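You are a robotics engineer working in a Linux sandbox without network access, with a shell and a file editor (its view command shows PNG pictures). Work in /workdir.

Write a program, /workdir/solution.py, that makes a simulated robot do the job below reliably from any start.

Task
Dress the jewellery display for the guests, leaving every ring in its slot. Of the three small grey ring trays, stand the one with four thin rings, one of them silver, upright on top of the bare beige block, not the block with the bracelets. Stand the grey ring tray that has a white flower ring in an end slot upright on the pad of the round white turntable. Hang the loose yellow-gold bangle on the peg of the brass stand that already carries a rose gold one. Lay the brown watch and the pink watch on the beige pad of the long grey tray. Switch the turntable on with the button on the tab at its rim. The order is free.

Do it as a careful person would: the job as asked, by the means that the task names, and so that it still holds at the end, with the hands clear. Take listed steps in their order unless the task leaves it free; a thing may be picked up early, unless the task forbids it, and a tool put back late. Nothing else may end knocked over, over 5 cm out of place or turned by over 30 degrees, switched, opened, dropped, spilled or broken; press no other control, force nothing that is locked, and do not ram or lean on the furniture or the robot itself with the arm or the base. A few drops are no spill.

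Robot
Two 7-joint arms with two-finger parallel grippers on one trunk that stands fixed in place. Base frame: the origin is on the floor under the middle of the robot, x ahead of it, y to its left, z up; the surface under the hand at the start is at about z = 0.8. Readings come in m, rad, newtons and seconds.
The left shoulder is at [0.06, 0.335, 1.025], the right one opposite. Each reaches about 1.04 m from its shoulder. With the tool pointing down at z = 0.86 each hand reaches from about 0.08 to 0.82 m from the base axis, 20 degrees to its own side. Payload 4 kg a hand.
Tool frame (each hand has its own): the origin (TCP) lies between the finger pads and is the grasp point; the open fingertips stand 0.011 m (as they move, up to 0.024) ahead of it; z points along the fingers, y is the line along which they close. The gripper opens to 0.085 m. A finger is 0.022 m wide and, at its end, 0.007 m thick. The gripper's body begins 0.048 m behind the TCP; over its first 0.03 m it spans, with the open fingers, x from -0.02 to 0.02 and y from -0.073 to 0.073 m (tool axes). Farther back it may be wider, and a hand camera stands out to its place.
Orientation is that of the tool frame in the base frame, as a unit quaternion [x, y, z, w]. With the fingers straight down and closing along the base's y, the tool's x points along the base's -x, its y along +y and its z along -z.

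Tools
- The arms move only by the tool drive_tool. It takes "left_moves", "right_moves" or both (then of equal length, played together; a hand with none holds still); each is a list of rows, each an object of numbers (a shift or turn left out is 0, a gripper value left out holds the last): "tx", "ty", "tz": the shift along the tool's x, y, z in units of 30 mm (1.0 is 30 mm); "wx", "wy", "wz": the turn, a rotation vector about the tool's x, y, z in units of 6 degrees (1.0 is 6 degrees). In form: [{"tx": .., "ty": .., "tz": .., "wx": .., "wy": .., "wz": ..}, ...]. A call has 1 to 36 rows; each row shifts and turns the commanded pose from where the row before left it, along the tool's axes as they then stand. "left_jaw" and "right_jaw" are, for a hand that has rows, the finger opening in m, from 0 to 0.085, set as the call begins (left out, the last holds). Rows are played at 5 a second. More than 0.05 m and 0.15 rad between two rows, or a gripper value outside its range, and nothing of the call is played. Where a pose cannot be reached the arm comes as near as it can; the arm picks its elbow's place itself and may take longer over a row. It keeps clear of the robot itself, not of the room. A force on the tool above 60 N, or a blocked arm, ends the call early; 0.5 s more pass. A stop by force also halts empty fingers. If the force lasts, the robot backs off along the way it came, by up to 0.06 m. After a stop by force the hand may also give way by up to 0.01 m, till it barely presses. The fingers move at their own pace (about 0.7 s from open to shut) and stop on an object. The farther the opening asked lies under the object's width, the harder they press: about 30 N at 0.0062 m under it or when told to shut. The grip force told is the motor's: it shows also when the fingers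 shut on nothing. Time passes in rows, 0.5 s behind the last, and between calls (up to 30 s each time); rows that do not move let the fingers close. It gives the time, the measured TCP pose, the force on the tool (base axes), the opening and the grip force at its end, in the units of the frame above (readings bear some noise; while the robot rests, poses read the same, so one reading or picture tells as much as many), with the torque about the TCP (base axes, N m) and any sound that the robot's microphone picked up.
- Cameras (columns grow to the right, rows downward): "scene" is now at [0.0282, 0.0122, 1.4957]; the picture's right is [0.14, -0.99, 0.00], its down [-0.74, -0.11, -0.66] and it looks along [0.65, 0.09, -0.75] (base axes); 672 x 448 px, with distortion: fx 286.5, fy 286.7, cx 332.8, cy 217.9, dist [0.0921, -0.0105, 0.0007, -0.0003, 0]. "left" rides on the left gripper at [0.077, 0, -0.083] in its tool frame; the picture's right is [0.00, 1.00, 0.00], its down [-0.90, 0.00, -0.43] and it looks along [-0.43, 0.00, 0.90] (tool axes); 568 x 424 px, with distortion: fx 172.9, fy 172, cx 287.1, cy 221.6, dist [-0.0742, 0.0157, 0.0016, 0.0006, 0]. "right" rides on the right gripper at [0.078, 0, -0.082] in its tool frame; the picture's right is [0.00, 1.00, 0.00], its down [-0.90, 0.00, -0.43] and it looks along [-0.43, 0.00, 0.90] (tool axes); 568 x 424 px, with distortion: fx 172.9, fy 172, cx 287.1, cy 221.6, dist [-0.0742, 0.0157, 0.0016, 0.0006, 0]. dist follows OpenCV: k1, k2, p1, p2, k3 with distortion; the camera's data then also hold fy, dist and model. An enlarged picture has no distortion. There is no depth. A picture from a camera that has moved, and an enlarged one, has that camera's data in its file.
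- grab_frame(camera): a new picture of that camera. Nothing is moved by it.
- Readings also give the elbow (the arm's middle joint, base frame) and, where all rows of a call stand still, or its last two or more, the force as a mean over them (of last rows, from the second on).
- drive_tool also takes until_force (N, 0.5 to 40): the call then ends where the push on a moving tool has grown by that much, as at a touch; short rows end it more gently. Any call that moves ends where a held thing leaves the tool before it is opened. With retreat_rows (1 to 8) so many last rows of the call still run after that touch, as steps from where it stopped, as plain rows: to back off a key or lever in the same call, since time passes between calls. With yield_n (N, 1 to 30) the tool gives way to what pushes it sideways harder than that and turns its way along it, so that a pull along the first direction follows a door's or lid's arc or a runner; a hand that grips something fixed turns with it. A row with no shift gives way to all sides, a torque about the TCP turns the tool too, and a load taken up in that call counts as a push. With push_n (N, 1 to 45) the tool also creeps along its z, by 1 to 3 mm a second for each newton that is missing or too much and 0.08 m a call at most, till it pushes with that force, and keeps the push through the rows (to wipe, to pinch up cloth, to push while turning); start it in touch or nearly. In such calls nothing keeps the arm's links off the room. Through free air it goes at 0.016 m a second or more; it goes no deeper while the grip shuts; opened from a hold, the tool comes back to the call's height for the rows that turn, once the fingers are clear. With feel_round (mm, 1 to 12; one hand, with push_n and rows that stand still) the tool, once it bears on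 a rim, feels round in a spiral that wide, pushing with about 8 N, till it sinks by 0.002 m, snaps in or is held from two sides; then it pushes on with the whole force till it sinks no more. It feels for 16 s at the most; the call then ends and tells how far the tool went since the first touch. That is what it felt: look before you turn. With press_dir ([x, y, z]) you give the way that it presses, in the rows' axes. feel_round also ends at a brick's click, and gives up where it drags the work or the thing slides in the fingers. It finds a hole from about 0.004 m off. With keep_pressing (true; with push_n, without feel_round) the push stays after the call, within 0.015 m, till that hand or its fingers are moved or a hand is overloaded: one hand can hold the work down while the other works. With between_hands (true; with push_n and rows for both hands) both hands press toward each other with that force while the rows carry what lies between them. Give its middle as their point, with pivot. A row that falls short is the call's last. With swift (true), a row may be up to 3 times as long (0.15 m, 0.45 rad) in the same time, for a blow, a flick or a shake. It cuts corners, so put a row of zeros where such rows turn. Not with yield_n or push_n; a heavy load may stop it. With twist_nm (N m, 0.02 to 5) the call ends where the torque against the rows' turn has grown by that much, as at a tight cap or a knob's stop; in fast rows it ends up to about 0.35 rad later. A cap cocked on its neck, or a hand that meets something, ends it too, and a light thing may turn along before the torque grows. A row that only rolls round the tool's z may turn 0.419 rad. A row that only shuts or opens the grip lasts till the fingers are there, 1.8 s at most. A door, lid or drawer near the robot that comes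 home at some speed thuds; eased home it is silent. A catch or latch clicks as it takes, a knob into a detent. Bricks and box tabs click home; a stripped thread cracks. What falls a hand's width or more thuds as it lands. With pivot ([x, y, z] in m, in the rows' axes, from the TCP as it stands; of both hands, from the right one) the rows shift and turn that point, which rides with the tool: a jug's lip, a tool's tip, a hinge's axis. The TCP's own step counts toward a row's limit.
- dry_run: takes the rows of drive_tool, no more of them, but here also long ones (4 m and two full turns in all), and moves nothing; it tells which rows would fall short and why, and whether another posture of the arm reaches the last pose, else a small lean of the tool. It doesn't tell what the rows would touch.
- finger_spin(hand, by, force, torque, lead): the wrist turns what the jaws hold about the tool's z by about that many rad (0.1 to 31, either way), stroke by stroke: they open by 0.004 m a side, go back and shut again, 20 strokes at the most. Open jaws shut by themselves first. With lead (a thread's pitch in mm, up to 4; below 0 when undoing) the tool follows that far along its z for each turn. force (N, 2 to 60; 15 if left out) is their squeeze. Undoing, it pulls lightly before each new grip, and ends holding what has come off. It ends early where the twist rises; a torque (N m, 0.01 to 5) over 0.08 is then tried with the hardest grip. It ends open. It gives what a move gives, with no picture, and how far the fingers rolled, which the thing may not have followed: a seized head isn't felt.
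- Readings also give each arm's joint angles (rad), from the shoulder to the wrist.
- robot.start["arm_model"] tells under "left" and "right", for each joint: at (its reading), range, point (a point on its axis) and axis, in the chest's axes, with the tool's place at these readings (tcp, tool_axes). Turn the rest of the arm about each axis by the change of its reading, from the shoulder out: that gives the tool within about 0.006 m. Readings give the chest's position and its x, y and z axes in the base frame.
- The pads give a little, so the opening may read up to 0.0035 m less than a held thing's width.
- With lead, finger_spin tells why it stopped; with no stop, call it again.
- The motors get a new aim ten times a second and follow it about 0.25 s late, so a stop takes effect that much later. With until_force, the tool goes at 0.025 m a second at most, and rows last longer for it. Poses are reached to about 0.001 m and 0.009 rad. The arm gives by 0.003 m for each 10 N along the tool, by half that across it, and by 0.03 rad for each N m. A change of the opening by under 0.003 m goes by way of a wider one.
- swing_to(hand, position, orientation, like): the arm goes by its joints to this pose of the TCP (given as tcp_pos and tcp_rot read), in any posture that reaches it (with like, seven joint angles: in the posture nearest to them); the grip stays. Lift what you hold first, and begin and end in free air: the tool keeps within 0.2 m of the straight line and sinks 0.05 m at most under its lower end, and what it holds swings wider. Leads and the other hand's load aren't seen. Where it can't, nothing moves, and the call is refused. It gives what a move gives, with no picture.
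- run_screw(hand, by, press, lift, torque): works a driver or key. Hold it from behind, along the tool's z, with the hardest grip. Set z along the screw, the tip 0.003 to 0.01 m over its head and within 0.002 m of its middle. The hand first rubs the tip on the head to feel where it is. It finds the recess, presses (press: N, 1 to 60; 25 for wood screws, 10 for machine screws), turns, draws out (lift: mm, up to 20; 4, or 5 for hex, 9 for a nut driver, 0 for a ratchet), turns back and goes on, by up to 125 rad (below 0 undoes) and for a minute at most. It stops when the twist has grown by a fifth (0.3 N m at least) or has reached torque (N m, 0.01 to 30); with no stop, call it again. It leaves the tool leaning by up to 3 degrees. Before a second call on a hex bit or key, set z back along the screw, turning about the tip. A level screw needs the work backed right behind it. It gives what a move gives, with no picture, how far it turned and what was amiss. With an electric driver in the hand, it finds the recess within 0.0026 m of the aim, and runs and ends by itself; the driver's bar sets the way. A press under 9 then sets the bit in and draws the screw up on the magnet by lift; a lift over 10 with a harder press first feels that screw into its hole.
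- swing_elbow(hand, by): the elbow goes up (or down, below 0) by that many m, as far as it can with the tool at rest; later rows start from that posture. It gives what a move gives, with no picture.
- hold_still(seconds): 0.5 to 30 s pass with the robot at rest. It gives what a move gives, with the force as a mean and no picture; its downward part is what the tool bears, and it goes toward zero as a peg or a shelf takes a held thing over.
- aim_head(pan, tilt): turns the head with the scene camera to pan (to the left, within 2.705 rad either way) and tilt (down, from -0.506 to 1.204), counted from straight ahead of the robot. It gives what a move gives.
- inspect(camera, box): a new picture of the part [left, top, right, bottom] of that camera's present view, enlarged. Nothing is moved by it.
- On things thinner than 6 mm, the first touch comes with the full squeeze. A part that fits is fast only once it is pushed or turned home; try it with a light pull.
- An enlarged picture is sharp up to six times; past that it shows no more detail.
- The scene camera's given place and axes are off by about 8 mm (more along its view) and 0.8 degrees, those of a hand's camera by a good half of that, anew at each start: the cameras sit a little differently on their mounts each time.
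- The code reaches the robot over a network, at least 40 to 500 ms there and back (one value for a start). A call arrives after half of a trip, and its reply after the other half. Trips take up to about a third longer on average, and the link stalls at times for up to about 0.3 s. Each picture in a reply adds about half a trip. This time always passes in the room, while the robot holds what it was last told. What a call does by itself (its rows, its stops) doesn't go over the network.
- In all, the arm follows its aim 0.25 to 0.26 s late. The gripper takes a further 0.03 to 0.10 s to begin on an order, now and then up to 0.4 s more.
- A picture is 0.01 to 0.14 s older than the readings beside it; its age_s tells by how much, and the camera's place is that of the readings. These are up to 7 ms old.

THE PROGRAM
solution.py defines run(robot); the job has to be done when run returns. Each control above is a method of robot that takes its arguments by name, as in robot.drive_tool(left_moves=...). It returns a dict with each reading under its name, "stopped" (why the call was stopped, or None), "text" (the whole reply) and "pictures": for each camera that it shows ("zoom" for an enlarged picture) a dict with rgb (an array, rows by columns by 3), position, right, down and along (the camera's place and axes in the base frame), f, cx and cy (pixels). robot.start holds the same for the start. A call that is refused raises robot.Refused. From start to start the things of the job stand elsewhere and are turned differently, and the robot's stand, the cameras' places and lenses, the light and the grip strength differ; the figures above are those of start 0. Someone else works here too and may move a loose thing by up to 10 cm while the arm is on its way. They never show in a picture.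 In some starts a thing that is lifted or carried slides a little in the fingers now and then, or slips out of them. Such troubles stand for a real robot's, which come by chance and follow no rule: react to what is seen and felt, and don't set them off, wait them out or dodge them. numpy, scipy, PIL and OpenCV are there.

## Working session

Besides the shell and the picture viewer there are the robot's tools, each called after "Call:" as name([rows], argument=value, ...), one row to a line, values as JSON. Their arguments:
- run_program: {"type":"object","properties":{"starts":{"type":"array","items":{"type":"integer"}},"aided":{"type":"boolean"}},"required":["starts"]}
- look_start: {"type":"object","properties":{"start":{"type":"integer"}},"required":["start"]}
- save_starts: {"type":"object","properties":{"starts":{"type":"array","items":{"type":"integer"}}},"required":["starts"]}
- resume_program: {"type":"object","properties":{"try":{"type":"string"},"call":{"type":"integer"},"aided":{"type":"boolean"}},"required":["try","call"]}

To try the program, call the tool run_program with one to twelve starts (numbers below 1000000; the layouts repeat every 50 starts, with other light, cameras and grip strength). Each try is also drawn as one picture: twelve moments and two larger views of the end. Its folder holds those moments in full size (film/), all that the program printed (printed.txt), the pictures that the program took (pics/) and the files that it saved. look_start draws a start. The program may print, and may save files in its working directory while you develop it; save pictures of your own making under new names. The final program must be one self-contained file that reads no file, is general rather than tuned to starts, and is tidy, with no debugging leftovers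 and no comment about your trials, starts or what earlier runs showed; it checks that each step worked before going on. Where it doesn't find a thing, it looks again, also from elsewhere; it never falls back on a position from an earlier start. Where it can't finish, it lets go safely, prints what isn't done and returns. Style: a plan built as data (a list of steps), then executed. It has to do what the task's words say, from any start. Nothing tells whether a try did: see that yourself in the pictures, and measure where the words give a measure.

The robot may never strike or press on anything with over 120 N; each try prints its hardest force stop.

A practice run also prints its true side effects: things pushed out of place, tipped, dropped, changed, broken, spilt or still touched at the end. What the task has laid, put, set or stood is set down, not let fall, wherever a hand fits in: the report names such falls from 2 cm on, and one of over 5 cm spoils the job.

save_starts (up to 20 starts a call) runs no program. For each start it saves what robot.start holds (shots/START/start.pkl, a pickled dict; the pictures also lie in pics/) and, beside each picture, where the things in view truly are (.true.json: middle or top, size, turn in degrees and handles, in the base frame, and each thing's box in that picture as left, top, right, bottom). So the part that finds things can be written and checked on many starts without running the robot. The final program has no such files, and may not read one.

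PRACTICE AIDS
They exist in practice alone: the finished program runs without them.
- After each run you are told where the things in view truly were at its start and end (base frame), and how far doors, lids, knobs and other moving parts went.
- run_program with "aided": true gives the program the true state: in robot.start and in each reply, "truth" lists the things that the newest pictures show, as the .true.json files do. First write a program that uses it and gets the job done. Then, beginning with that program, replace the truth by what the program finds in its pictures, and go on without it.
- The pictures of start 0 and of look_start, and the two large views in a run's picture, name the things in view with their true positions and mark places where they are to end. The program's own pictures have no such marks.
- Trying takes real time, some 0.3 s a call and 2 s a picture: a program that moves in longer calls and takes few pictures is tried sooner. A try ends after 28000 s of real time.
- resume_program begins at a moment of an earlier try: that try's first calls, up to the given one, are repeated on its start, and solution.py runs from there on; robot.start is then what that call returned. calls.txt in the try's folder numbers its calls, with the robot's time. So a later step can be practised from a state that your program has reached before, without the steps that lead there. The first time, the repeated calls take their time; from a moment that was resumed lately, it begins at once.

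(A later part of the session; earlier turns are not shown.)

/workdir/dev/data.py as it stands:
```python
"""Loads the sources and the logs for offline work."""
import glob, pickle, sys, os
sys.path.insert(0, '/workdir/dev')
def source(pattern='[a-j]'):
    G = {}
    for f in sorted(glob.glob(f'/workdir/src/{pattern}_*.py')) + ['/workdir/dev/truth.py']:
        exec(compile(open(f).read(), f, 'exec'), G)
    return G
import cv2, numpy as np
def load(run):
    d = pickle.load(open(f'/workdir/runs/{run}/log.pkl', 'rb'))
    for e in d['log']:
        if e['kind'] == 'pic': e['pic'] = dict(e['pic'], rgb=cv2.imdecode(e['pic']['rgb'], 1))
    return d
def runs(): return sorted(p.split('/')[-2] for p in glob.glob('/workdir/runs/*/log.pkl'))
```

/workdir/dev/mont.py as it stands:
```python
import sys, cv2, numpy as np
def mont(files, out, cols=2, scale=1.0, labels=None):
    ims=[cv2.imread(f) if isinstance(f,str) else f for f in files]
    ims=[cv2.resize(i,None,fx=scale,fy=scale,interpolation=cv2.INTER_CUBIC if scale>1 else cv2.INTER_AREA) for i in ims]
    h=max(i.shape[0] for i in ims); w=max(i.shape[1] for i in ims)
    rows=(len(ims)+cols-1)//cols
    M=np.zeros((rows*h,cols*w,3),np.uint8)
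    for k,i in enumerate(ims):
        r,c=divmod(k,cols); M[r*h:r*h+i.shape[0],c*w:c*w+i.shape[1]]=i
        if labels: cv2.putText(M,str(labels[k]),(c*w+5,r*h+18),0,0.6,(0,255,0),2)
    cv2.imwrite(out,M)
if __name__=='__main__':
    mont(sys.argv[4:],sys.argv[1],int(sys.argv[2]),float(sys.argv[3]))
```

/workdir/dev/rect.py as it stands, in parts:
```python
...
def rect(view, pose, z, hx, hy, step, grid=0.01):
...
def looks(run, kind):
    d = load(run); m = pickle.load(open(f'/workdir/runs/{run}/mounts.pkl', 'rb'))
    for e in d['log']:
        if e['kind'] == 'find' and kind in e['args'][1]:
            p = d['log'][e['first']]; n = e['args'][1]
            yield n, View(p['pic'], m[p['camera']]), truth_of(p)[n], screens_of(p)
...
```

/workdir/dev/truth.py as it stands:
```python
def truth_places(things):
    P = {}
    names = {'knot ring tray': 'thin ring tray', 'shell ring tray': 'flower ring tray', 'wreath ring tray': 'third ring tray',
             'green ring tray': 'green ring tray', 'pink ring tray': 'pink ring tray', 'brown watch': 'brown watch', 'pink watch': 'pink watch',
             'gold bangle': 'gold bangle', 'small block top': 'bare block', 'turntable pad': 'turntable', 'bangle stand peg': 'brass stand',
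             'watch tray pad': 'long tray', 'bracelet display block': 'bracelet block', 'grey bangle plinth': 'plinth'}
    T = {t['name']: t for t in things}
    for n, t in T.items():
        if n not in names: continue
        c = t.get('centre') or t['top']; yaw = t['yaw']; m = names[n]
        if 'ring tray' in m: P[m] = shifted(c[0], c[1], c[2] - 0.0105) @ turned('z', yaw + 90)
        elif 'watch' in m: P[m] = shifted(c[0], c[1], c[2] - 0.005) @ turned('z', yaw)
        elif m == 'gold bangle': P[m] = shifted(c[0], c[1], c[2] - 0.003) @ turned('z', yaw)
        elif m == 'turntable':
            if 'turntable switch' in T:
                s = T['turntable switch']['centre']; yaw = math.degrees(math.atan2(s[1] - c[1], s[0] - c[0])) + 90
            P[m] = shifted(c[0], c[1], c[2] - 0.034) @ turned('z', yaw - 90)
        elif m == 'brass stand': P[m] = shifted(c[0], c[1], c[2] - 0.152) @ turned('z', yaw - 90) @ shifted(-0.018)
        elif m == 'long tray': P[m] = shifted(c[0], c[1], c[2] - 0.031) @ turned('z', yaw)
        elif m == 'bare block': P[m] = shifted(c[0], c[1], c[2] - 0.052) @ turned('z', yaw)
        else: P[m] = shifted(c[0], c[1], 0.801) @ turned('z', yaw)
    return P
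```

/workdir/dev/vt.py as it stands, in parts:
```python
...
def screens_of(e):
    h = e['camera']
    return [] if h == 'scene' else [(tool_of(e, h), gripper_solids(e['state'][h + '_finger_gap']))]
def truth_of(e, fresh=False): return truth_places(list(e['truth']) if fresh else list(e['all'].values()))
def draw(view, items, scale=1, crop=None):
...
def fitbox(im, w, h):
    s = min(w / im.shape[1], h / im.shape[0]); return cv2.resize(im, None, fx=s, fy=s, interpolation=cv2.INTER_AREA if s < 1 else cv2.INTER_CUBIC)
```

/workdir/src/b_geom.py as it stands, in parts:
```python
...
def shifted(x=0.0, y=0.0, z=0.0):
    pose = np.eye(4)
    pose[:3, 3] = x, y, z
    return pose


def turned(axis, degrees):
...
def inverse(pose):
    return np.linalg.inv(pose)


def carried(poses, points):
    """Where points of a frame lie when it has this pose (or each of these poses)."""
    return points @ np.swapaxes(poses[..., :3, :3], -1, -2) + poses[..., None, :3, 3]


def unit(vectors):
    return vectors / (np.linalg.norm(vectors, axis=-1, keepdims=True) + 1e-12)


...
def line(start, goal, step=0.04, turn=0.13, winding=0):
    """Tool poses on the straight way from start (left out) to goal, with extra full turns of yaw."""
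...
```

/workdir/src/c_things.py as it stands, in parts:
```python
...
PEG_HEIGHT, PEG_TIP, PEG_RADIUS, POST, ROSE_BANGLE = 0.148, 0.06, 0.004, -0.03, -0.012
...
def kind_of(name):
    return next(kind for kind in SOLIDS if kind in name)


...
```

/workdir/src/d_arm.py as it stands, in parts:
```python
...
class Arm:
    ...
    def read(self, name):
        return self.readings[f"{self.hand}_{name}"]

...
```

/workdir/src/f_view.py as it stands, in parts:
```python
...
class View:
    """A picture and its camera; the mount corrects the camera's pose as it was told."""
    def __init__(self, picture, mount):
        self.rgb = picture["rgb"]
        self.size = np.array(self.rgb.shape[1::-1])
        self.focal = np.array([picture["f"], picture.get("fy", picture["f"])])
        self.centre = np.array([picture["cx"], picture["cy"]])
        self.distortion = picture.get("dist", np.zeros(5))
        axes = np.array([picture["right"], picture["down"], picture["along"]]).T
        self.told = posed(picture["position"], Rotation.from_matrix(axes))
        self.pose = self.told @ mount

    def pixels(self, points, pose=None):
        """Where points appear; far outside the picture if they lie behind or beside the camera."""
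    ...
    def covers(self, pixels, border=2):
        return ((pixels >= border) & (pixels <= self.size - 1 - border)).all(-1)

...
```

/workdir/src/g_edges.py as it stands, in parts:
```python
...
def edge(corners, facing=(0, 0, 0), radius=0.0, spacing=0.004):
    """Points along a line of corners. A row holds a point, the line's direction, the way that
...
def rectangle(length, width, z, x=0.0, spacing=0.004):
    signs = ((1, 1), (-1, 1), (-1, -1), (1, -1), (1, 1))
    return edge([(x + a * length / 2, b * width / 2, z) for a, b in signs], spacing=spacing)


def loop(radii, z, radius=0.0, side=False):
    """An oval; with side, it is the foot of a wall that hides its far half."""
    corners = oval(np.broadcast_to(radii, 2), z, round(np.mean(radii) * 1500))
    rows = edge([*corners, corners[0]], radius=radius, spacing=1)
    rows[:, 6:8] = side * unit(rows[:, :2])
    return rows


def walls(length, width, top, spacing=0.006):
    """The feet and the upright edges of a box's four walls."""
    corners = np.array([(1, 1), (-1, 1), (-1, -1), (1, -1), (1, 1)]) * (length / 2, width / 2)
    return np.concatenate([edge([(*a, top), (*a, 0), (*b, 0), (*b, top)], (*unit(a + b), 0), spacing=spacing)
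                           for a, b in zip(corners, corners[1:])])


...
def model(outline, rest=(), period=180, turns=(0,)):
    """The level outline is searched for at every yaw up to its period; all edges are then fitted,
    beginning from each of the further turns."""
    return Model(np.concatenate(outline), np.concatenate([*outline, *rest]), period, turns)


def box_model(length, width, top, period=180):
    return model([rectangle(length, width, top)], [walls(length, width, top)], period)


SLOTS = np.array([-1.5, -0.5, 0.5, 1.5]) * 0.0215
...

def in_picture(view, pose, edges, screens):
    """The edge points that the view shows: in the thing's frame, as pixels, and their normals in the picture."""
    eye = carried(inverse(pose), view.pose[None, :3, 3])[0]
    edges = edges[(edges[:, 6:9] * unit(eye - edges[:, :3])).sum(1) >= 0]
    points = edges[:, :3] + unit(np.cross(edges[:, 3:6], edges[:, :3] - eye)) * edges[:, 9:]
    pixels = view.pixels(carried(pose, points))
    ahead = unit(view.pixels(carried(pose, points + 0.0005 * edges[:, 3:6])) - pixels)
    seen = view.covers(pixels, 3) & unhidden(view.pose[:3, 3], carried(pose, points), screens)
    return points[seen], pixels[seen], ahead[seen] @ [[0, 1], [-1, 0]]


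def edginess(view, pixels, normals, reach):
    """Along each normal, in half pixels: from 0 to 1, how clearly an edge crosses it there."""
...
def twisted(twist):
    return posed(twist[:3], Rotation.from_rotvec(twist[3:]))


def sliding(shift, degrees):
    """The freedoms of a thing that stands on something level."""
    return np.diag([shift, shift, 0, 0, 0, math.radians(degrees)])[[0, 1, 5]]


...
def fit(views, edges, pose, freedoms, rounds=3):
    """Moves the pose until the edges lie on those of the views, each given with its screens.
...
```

View /workdir/view/a.png

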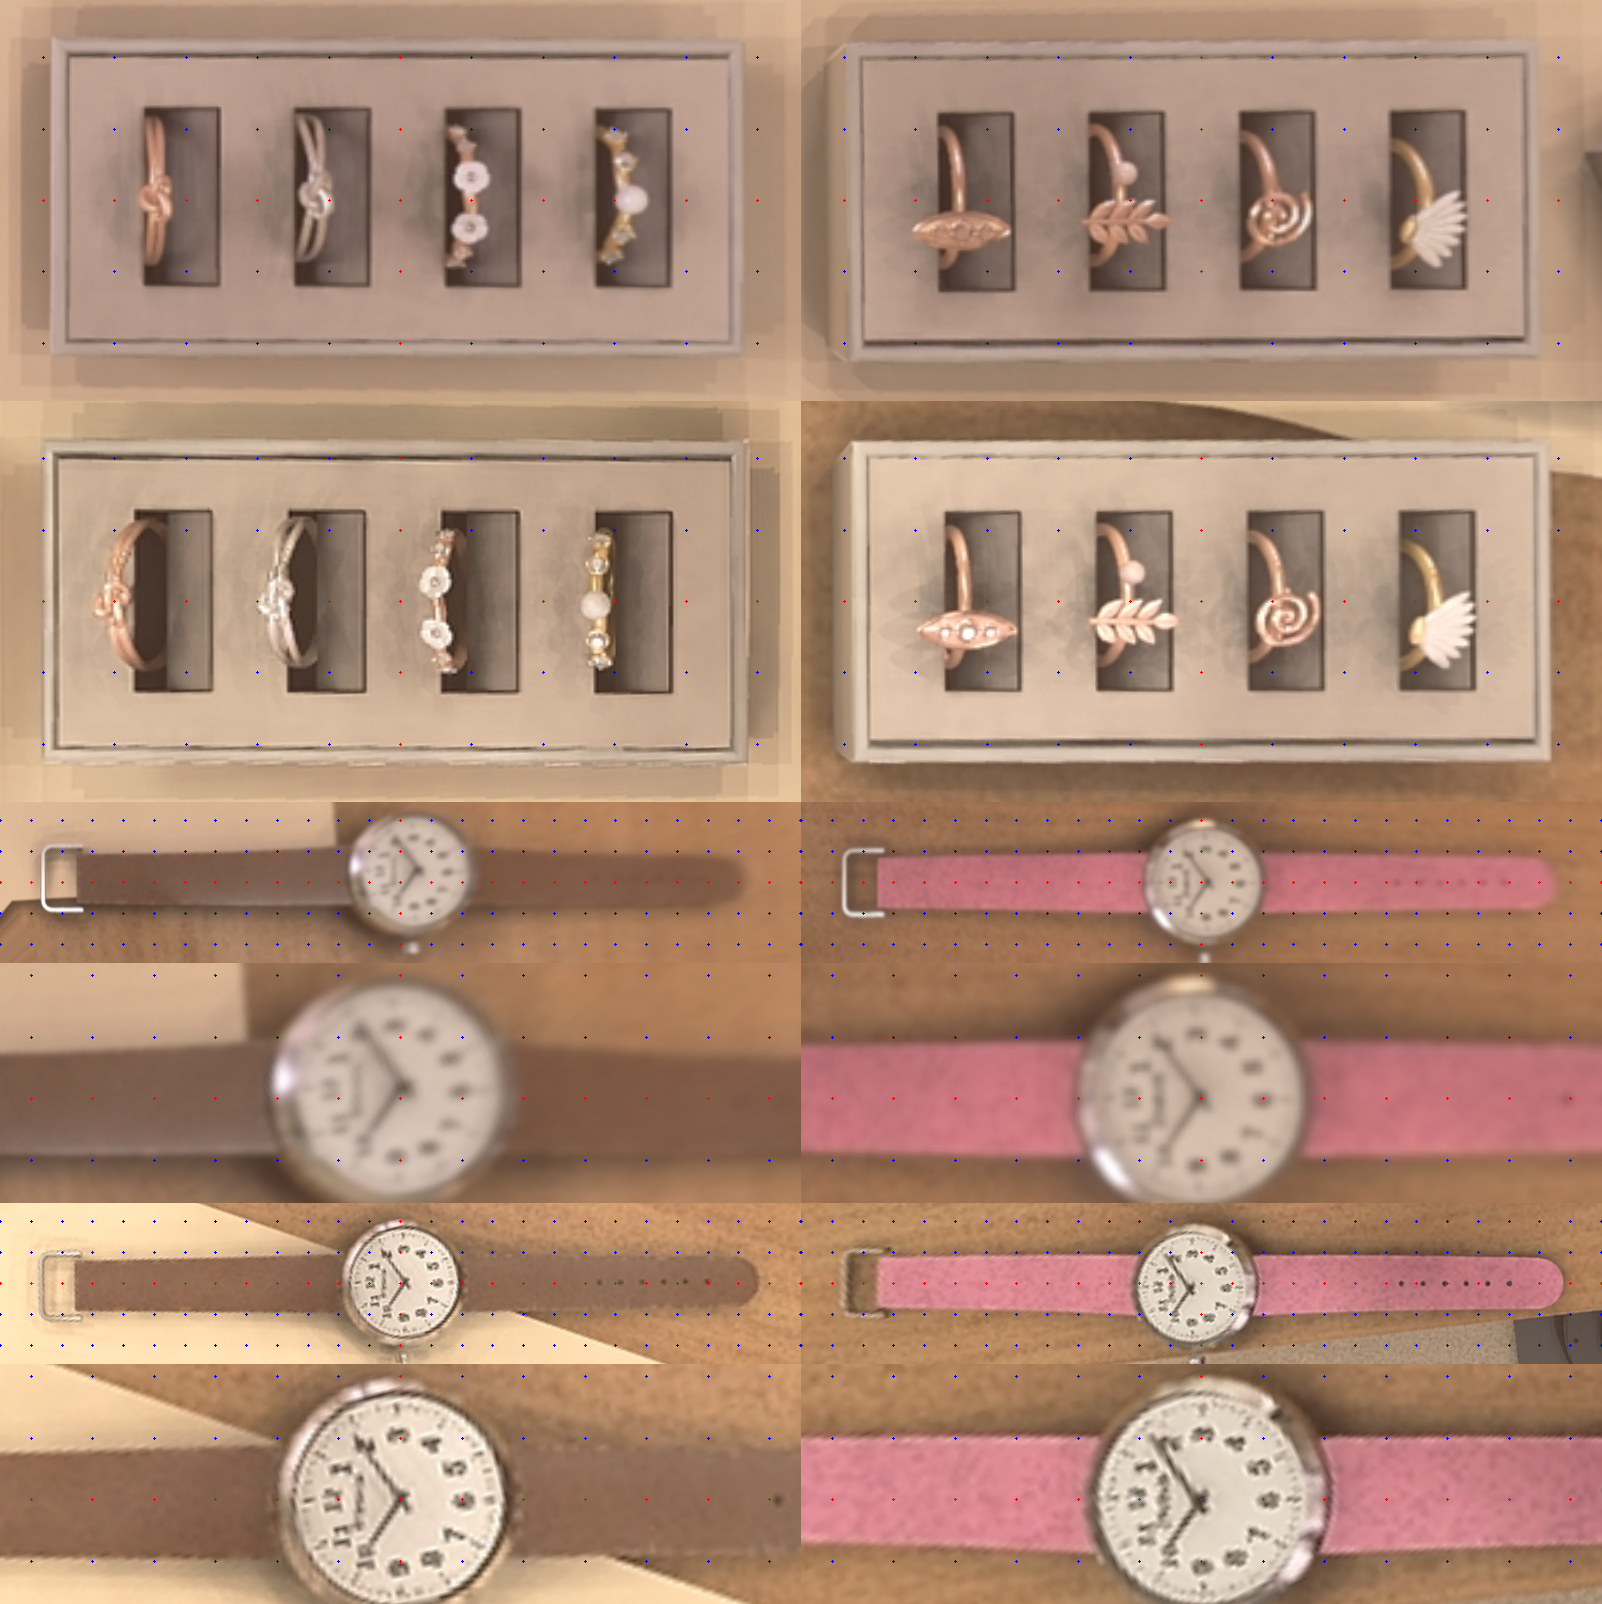

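```bash
cd /workdir/dev && cat > t3.py <<'E'
from rect import *
R = ['005_start4', '006_start2', '006_start7', '006_start63']
ims = []
def one(r, kind, i, z, hx, hy, step):
    n, v, p, s = list(looks(r, kind))[i]
    f = fit([(v, s)], MODELS[kind_of(n)].edges, p, sliding(0.004, 3)); print(n, f.score, np.round((inverse(p) @ f.pose)[:3, 3], 4))
    ims.append(rect(v, p, z, hx, hy, step))
one(R[1], 'turntable', 1, 0.034, 0.1, 0.075, 0.00038)
one(R[2], 'turntable', 1, 0.017, 0.1, 0.075, 0.00038)
one(R[2], 'turntable', 0, 0.034, 0.1, 0.075, 0.00038)
one(R[1], 'bare block', 0, 0.052, 0.06, 0.045, 0.00023)
one(R[2], 'bare block', 0, 0.052, 0.06, 0.045, 0.00023)
one(R[1], 'gold bangle', 0, 0.003, 0.05, 0.0375, 0.00019)
one(R[1], 'long tray', 0, 0.032, 0.155, 0.08, 0.00059)
one(R[3], 'long tray', 1, 0.032, 0.155, 0.08, 0.00059)
one(R[3], 'gold bangle', 0, 0.003, 0.05, 0.0375, 0.00019)
for r in R[:3]:
    n, v, p, s = list(looks(r, 'brass stand'))[0]
    ims.append(fitbox(draw(v, [(p, MODELS['brass stand'].edges, s, (255, 0, 0))], 2), 527, 395))
mont(ims, '../view/a.png', 3, 1)
E
python3 t3.py
```

```text
turntable 0.11685582250356674 [-0.0014  0.0009  0.    ]
turntable 0.13118016719818115 [-0.0021  0.0014  0.    ]
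turntable 0.1388896107673645 [-0.0009  0.0006  0.    ]
bare block 0.23062793910503387 [0.001  0.0001 0.    ]
bare block 0.22994013130664825 [-0.002  0.002  0.   ]
gold bangle 0.12022152543067932 [ 0.0008 -0.0012  0.    ]
long tray 0.17538943886756897 [ 0.0008 -0.0004  0.    ]
long tray 0.10744696110486984 [-0.0035 -0.005   0.    ]
gold bangle 0.13056680560112 [-0.0015 -0.0014  0.    ]
```

View /workdir/view/a.png

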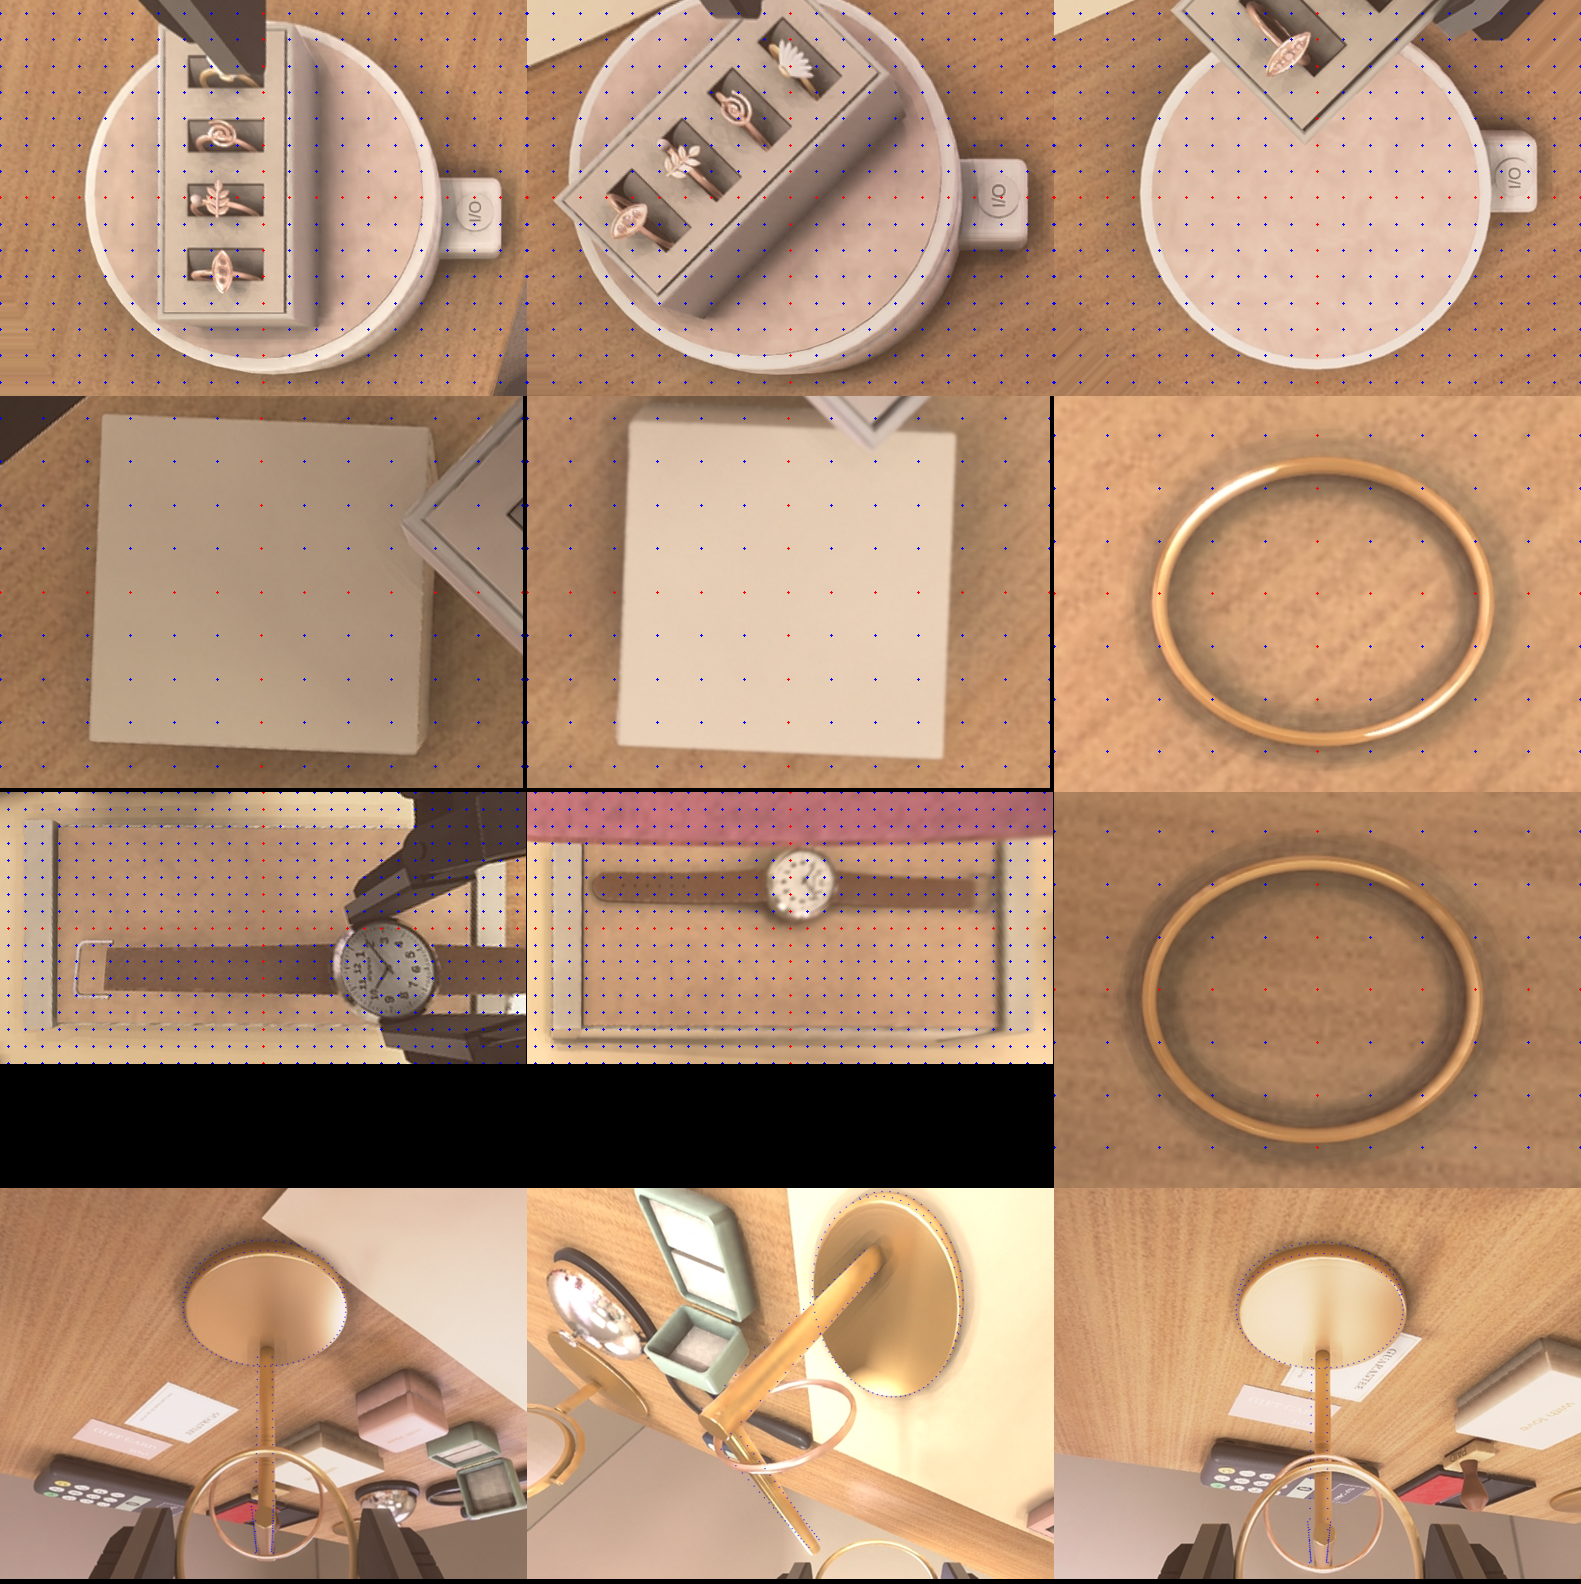

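```bash
cd /workdir && python3 - <<'E'
s=open('src/g_edges.py').read()
a=s.index('SLOTS ='); b=s.index('def in_picture')
s=s[:a]+'''SLOTS = np.array([-1.5, -0.5, 0.5, 1.5]) * 0.0213
ALL_ROUND = range(0, 360, 15)
MODELS = {
    "ring tray": model([rectangle(0.098, 0.045, 0.021)] + [rectangle(0.0108, 0.025, 0.021, x) for x in SLOTS],
                       [walls(0.098, 0.045, 0.021)]),
    "watch": model([loop(0.02, 0.008), loop(0.0168, 0.0104)]
                   + [edge([(end * 0.022, side * 0.0094, 0.006), (end * 0.1, side * 0.0081, 0.003)])
                      for end in (1, -1) for side in (1, -1)]),
    "gold bangle": model([loop((0.031, 0.026), 0.003, 0.0016)]),
    "bare block": box_model(0.075, 0.075, 0.052, 90),
    "bracelet block": box_model(0.1, 0.097, 0.052),
    "plinth": box_model(0.13, 0.092, 0.015),
    "long tray": model([rectangle(0.244, 0.116, 0.031, spacing=0.008)]
                       + [edge([(end * 0.122, 0.061, 0.033), (end * 0.14, 0.061, 0.033), (end * 0.14, -0.061, 0.033),
                                (end * 0.122, -0.061, 0.033)], spacing=0.008) for end in (1, -1)],
                       [walls(0.28, 0.122, 0.033, 0.012)]),
    "turntable": model([loop(0.0665, 0.033), loop(0.062, 0.034)],
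                       [loop(0.068, 0.0, side=True),
                        edge([(0.07, 0.015, 0.015), (0.091, 0.015, 0.015), (0.091, -0.015, 0.015), (0.07, -0.015, 0.015)], (1, 0, 0.5), spacing=0.002)],
                       1, ALL_ROUND),
    "brass stand": model([loop(0.05, 0.008)],
                         [loop(0.05, 0.0, side=True), edge([(POST, 0, 0.012), (POST, 0, 0.15)], radius=0.005, spacing=0.006),
                          edge([(POST + 0.006, 0, PEG_HEIGHT), (PEG_TIP, 0, PEG_HEIGHT)], radius=PEG_RADIUS)],
                         1, ALL_ROUND),
}


'''+s[b:]
open('src/g_edges.py','w').write(s)
s=open('dev/truth.py').read()
s=s.replace("elif m == 'bare block': P[m] = shifted(c[0], c[1], c[2] - 0.052) @ turned('z', yaw)","elif m == 'bare block': P[m] = shifted(c[0], c[1], c[2] - 0.052) @ turned('z', yaw - 2.5)")
open('dev/truth.py','w').write(s)
s=open('src/f_view.py').read()
s=s.replace('''        self.pose = self.told @ mount

''','''        self.mount = mount

    @property
    def pose(self):
        return self.told @ self.mount

''')
open('src/f_view.py','w').write(s)
E
cat > dev/truemount.py <<'E'
"""Estimates the true mounts from the true places; saves runs/X/mounts.pkl."""
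from vt import *
import time
def pictures(d):
    """(camera, view, screens, {name: true pose}) for the still things"""
    log = d['log']; first = next(i for i, e in enumerate(log) if e['kind'] == 'survey')
    P0 = truth_of(log[first - 1]); out = []
    for e in log[:first]:
        if e['kind'] == 'pic' and not (e['camera'] == 'scene' and 'dist' in e['pic']):
            out.append((e['camera'], View(e['pic'], np.eye(4)), screens_of(e), P0))
    for e in log[first:]:
        if e['kind'] == 'find' and log[e['first']]['kind'] == 'pic':
            p = log[e['first']]; n = e['args'][1]; t = truth_of(p, True).get(n)
            if t is not None and t[2, 3] < 0.9 and n != 'long tray': out.append((p['camera'], View(p['pic'], np.eye(4)), screens_of(p), {n: t}))
    return out
def estimate(run):
    pics = pictures(load(run)); out = {}
    for cam in ('left', 'right', 'scene'):
        m = np.zeros(6)
        for it, span in enumerate((0.02, 0.004)):
            obs = []
            for c, v, s, P in pics:
                if c != cam: continue
                v.mount = twisted(m)
                for n, p in P.items():
                    M = MODELS[kind_of(n)]
                    if not v.covers(v.pixels(p[None, :3, 3]), 10)[0]: continue
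                    f = fit([(v, s)], M.edges, p, sliding(span, 3), 3 - it)
                    if f.count > 0.5 * len(M.edges) and f.score > 0.1:
                        z = M.outline[:, 2].mean()
                        obs.append((v, v.pixels(carried(f.pose, np.array([[0, 0, z]])))[0], carried(p, np.array([[0, 0, z]])), n, f.score))
            def res(x):
                T = twisted(x)
                return np.concatenate([(v.pixels(p, v.told @ T)[0] - px) * np.linalg.norm(p[0] - v.told[:3, 3]) / v.focal[0] * 1000 / (1 if v.focal[0] < 180 else 0.5) for v, px, p, *_ in obs] + [x[:3] / 0.01, x[3:] / 0.02])
            m = optimize.least_squares(res, m, loss='cauchy', f_scale=1, x_scale=0.001).x
        r = np.linalg.norm(res(m)[:-6].reshape(-1, 2), axis=1)
        print(run, cam, len(obs), 'mm', np.round(m[:3] * 1000, 1), 'deg', np.round(np.degrees(m[3:]), 2), 'res med %.2f 90%% %.2f' % (np.median(r), np.percentile(r, 90)))
        out[cam] = twisted(m)
    pickle.dump(out, open(f'/workdir/runs/{run}/mounts.pkl', 'wb'))
if __name__ == '__main__':
    for r in sys.argv[1:] or runs():
        t = time.time(); estimate(r); print(time.time() - t)
E
cd dev && export OMP_NUM_THREADS=1 OPENBLAS_NUM_THREADS=1 && python3 -m cProfile -s tottime truemount.py 005_start4 | head -30;  python3 truemount.py 005_start0 006_start1 006_start2 006_start7 006_start63
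```

```text
005_start4 left 30 mm [4.1 6.3 6.2] deg [-0.1   0.25  0.24] res med 0.97 90% 2.50
005_start4 right 34 mm [0.2 0.5 4.1] deg [-0.17  0.07 -0.06] res med 1.13 90% 2.90
005_start4 scene 27 mm [-5.1  4.  -3.8] deg [0.77 0.73 0.12] res med 0.86 90% 2.43
10.366121530532837
         1893401 function calls (1874664 primitive calls) in 11.635 seconds

   Ordered by: internal time

   ncalls  tottime  percall  cumtime  percall filename:lineno(function)
      244    1.982    0.008    6.310    0.026 g_edges.py:109(fit)
    15829    1.417    0.000    3.166    0.000 f_view.py:34(pixels)
    20035    0.706    0.000    0.706    0.000 {method 'reduce' of 'numpy.ufunc' objects}
       55    0.425    0.008    0.425    0.008 {imdecode}
      539    0.411    0.001    2.023    0.004 g_edges.py:86(edginess)
      449    0.394    0.001    3.182    0.007 truemount.py:32(res)
    17243    0.377    0.000    0.734    0.000 _linalg.py:557(inv)
     1078    0.370    0.000    0.370    0.000 {remap}
       30    0.320    0.011    0.403    0.013 f_view.py:49(tones)
    32197    0.316    0.000    0.316    0.000 _methods.py:98(_clip)
    19850    0.307    0.000    0.404    0.000 b_geom.py:28(carried)
    16081    0.251    0.000    0.282    0.000 shape_base.py:380(stack)
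       60    0.197    0.003    0.197    0.003 {Scharr}
    19865    0.197    0.000    0.654    0.000 _linalg.py:2623(norm)
     3807    0.160    0.000    0.296    0.000 b_geom.py:84(hides)
     1078    0.144    0.000    0.144    0.000 {built-in method scipy.ndimage._nd_image.min_or_max_filter1d}
    22085    0.138    0.000    0.138    0.000 {method 'astype' of 'numpy.ndarray' objects}
     2668    0.112    0.000    0.233    0.000 g_edges.py:97(twisted)
    32197    0.108    0.000    0.522    0.000 fromnumeric.py:2241(clip)
    91/88    0.107    0.001    0.114    0.001 {built-in method _imp.create_dynamic}
      568    0.105    0.000    1.092    0.002 g_edges.py:75(in_picture)Traceback (most recent call last):
  File "/workdir/dev/truemount.py", line 42, in <module>
    t = time.time(); estimate(r); print(time.time() - t)
                     ~~~~~~~~^^^
  File "/workdir/dev/truemount.py", line 17, in estimate
    pics = pictures(load(run)); out = {}
  File "/workdir/dev/truemount.py", line 6, in pictures
    log = d['log']; first = next(i for i, e in enumerate(log) if e['kind'] == 'survey')
                            ~~~~^^^^^^^^^^^^^^^^^^^^^^^^^^^^^^^^^^^^^^^^^^^^^^^^^^^^^^^
StopIteration
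```

```bash
cd /workdir/dev && mv ../runs/005_start0/log.pkl ../runs/005_start0/log_partial.pkl; export OMP_NUM_THREADS=1 OPENBLAS_NUM_THREADS=1; (python3 truemount.py 006_start1 006_start2 & python3 truemount.py 006_start7 006_start63; wait); cat > t4.py <<'E'
# mean edge profile (mm, outward positive) of each edge group, after a fit
from truemount import *
GR = {
 'ring tray': {'outer': rectangle(0.098, 0.045, 0.021), 'slotlong': None, 'walls': walls(0.098, 0.045, 0.021)},
 'watch': {'case': loop(0.02, 0.008), 'dial': loop(0.0168, 0.0104), 'strap': MODELS['watch'].edges[55:]},
 'gold bangle': {'mid': loop((0.031, 0.026), 0.003)},
 'bare block': {'top': rectangle(0.075, 0.075, 0.052), 'walls': walls(0.075, 0.075, 0.052)},
 'bracelet block': {'top': rectangle(0.1, 0.097, 0.052), 'walls': walls(0.1, 0.097, 0.052)},
 'plinth': {'top': rectangle(0.13, 0.092, 0.015), 'walls': walls(0.13, 0.092, 0.015)},
 'long tray': {'padside': np.concatenate([edge([(-0.12, s * 0.058, 0.031), (0.12, s * 0.058, 0.031)]) for s in (1, -1)]), 'padend': np.concatenate([edge([(s * 0.122, -0.055, 0.032), (s * 0.122, 0.055, 0.032)]) for s in (1, -1)]),
               'end': np.concatenate([edge([(s * 0.14, -0.055, 0.033), (s * 0.14, 0.055, 0.033)]) for s in (1, -1)]), 'walls': walls(0.28, 0.122, 0.033)},
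 'turntable': {'rim': loop(0.0665, 0.033), 'foot': loop(0.068, 0, side=True)},
 'brass stand': {'top': loop(0.05, 0.008), 'foot': loop(0.05, 0, side=True)},
}
GR['ring tray'].pop('slotlong')
mm = np.arange(-6, 6.01, 0.25); acc = {}
for r in runs():
    ms = pickle.load(open(f'/workdir/runs/{r}/mounts.pkl', 'rb'))
    for c, v, s, P in pictures(load(r)):
        v.mount = ms[c]
        if v.focal[0] < 180: continue
        for n, p in P.items():
            k = kind_of(n); M = MODELS[k]
            if not v.covers(v.pixels(p[None, :3, 3]), 10)[0]: continue
            f = fit([(v, s)], M.edges, p, sliding(0.001, 1), 1)
            for g, E in GR[k].items():
                pts, px, nr = in_picture(v, f.pose, E, s)
                if len(pts) < 4: continue
                out = np.concatenate([pts[:, :2], 0 * pts[:, :1]], 1)
                if g == 'strap' or g == 'padside': out[:, 0] = 0
                sign = np.sign(((v.pixels(carried(f.pose, pts + 0.001 * unit(out))) - px) * nr).sum(1))
                scale = v.focal[0] / np.linalg.norm(carried(inverse(v.pose), carried(f.pose, pts))[:, 2:], axis=1) / 1000
                pr = edginess(v, px, nr * sign[:, None], 30)
                pr = np.array([np.interp(mm * sc, np.arange(-60, 61) / 2, q) for sc, q in zip(scale, pr)])
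                acc.setdefault((k, g, 'scene' if c == 'scene' else 'hand'), []).append(pr.mean(0))
ims = []
for key in sorted(acc):
    im = np.full((130, 260, 3), 255, np.uint8); a = np.mean(acc[key], 0)
    for x in range(-6, 7): cv2.line(im, (130 + x * 20, 0), (130 + x * 20, 130), (0, 0, 255) if x == 0 else (220, 220, 220))
    cv2.polylines(im, [np.stack([130 + mm * 20, 128 - a * 200], 1).astype(np.int32)], False, (0, 0, 0), 1, cv2.LINE_AA)
    cv2.putText(im, ' '.join(key) + ' %d' % len(acc[key]), (2, 12), 0, 0.45, (255, 0, 0)); ims.append(im)
mont(ims, '../view/a.png', 6, 1)
E
python3 t4.py
```

```text
006_start7 left 32 mm [4.6 1.8 9.4] deg [0.62 0.03 0.23] res med 1.46 90% 3.42
006_start7 right 30 mm [-2.9 -3.3  6. ] deg [ 0.06 -0.35  0.09] res med 1.33 90% 4.68
006_start7 scene 22 mm [ 0.9 -7.3 11.2] deg [ 0.33 -0.59 -0.24] res med 0.99 90% 2.70
8.589805841445923
006_start63 left 28 mm [-2.6  0.2 -4.1] deg [ 0.19  0.   -0.33] res med 1.64 90% 4.13
006_start63 right 38 mm [-0.5  0.3  1.6] deg [-0.3   0.31  0.16] res med 1.23 90% 3.41
006_start63 scene 20 mm [ 20.2  14.6 -11.6] deg [ 0.21 -1.1  -0.23] res med 4.42 90% 7.84
8.49373722076416
006_start1 left 27 mm [-3.9 -1.4 -5.8] deg [-0.32 -0.43  0.01] res med 0.91 90% 2.64
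006_start1 right 23 mm [-0.8  1.9 -2.4] deg [ 0.17  0.4  -0.08] res med 1.14 90% 4.24
006_start1 scene 40 mm [  3.2  -0.3 -10.3] deg [-0.49  0.13 -0.56] res med 0.82 90% 3.32
8.511849641799927
006_start2 left 38 mm [ 0.6  1.  -4.3] deg [ 0.03  0.11 -0.44] res med 1.24 90% 3.02
006_start2 right 29 mm [-3.6  3.2  4.2] deg [-0.34  0.26 -0.02] res med 1.18 90% 3.52
006_start2 scene 24 mm [ 5.7 -0.4 -3.2] deg [-0.05 -0.11 -0.1 ] res med 0.70 90% 2.87
10.523462772369385
```

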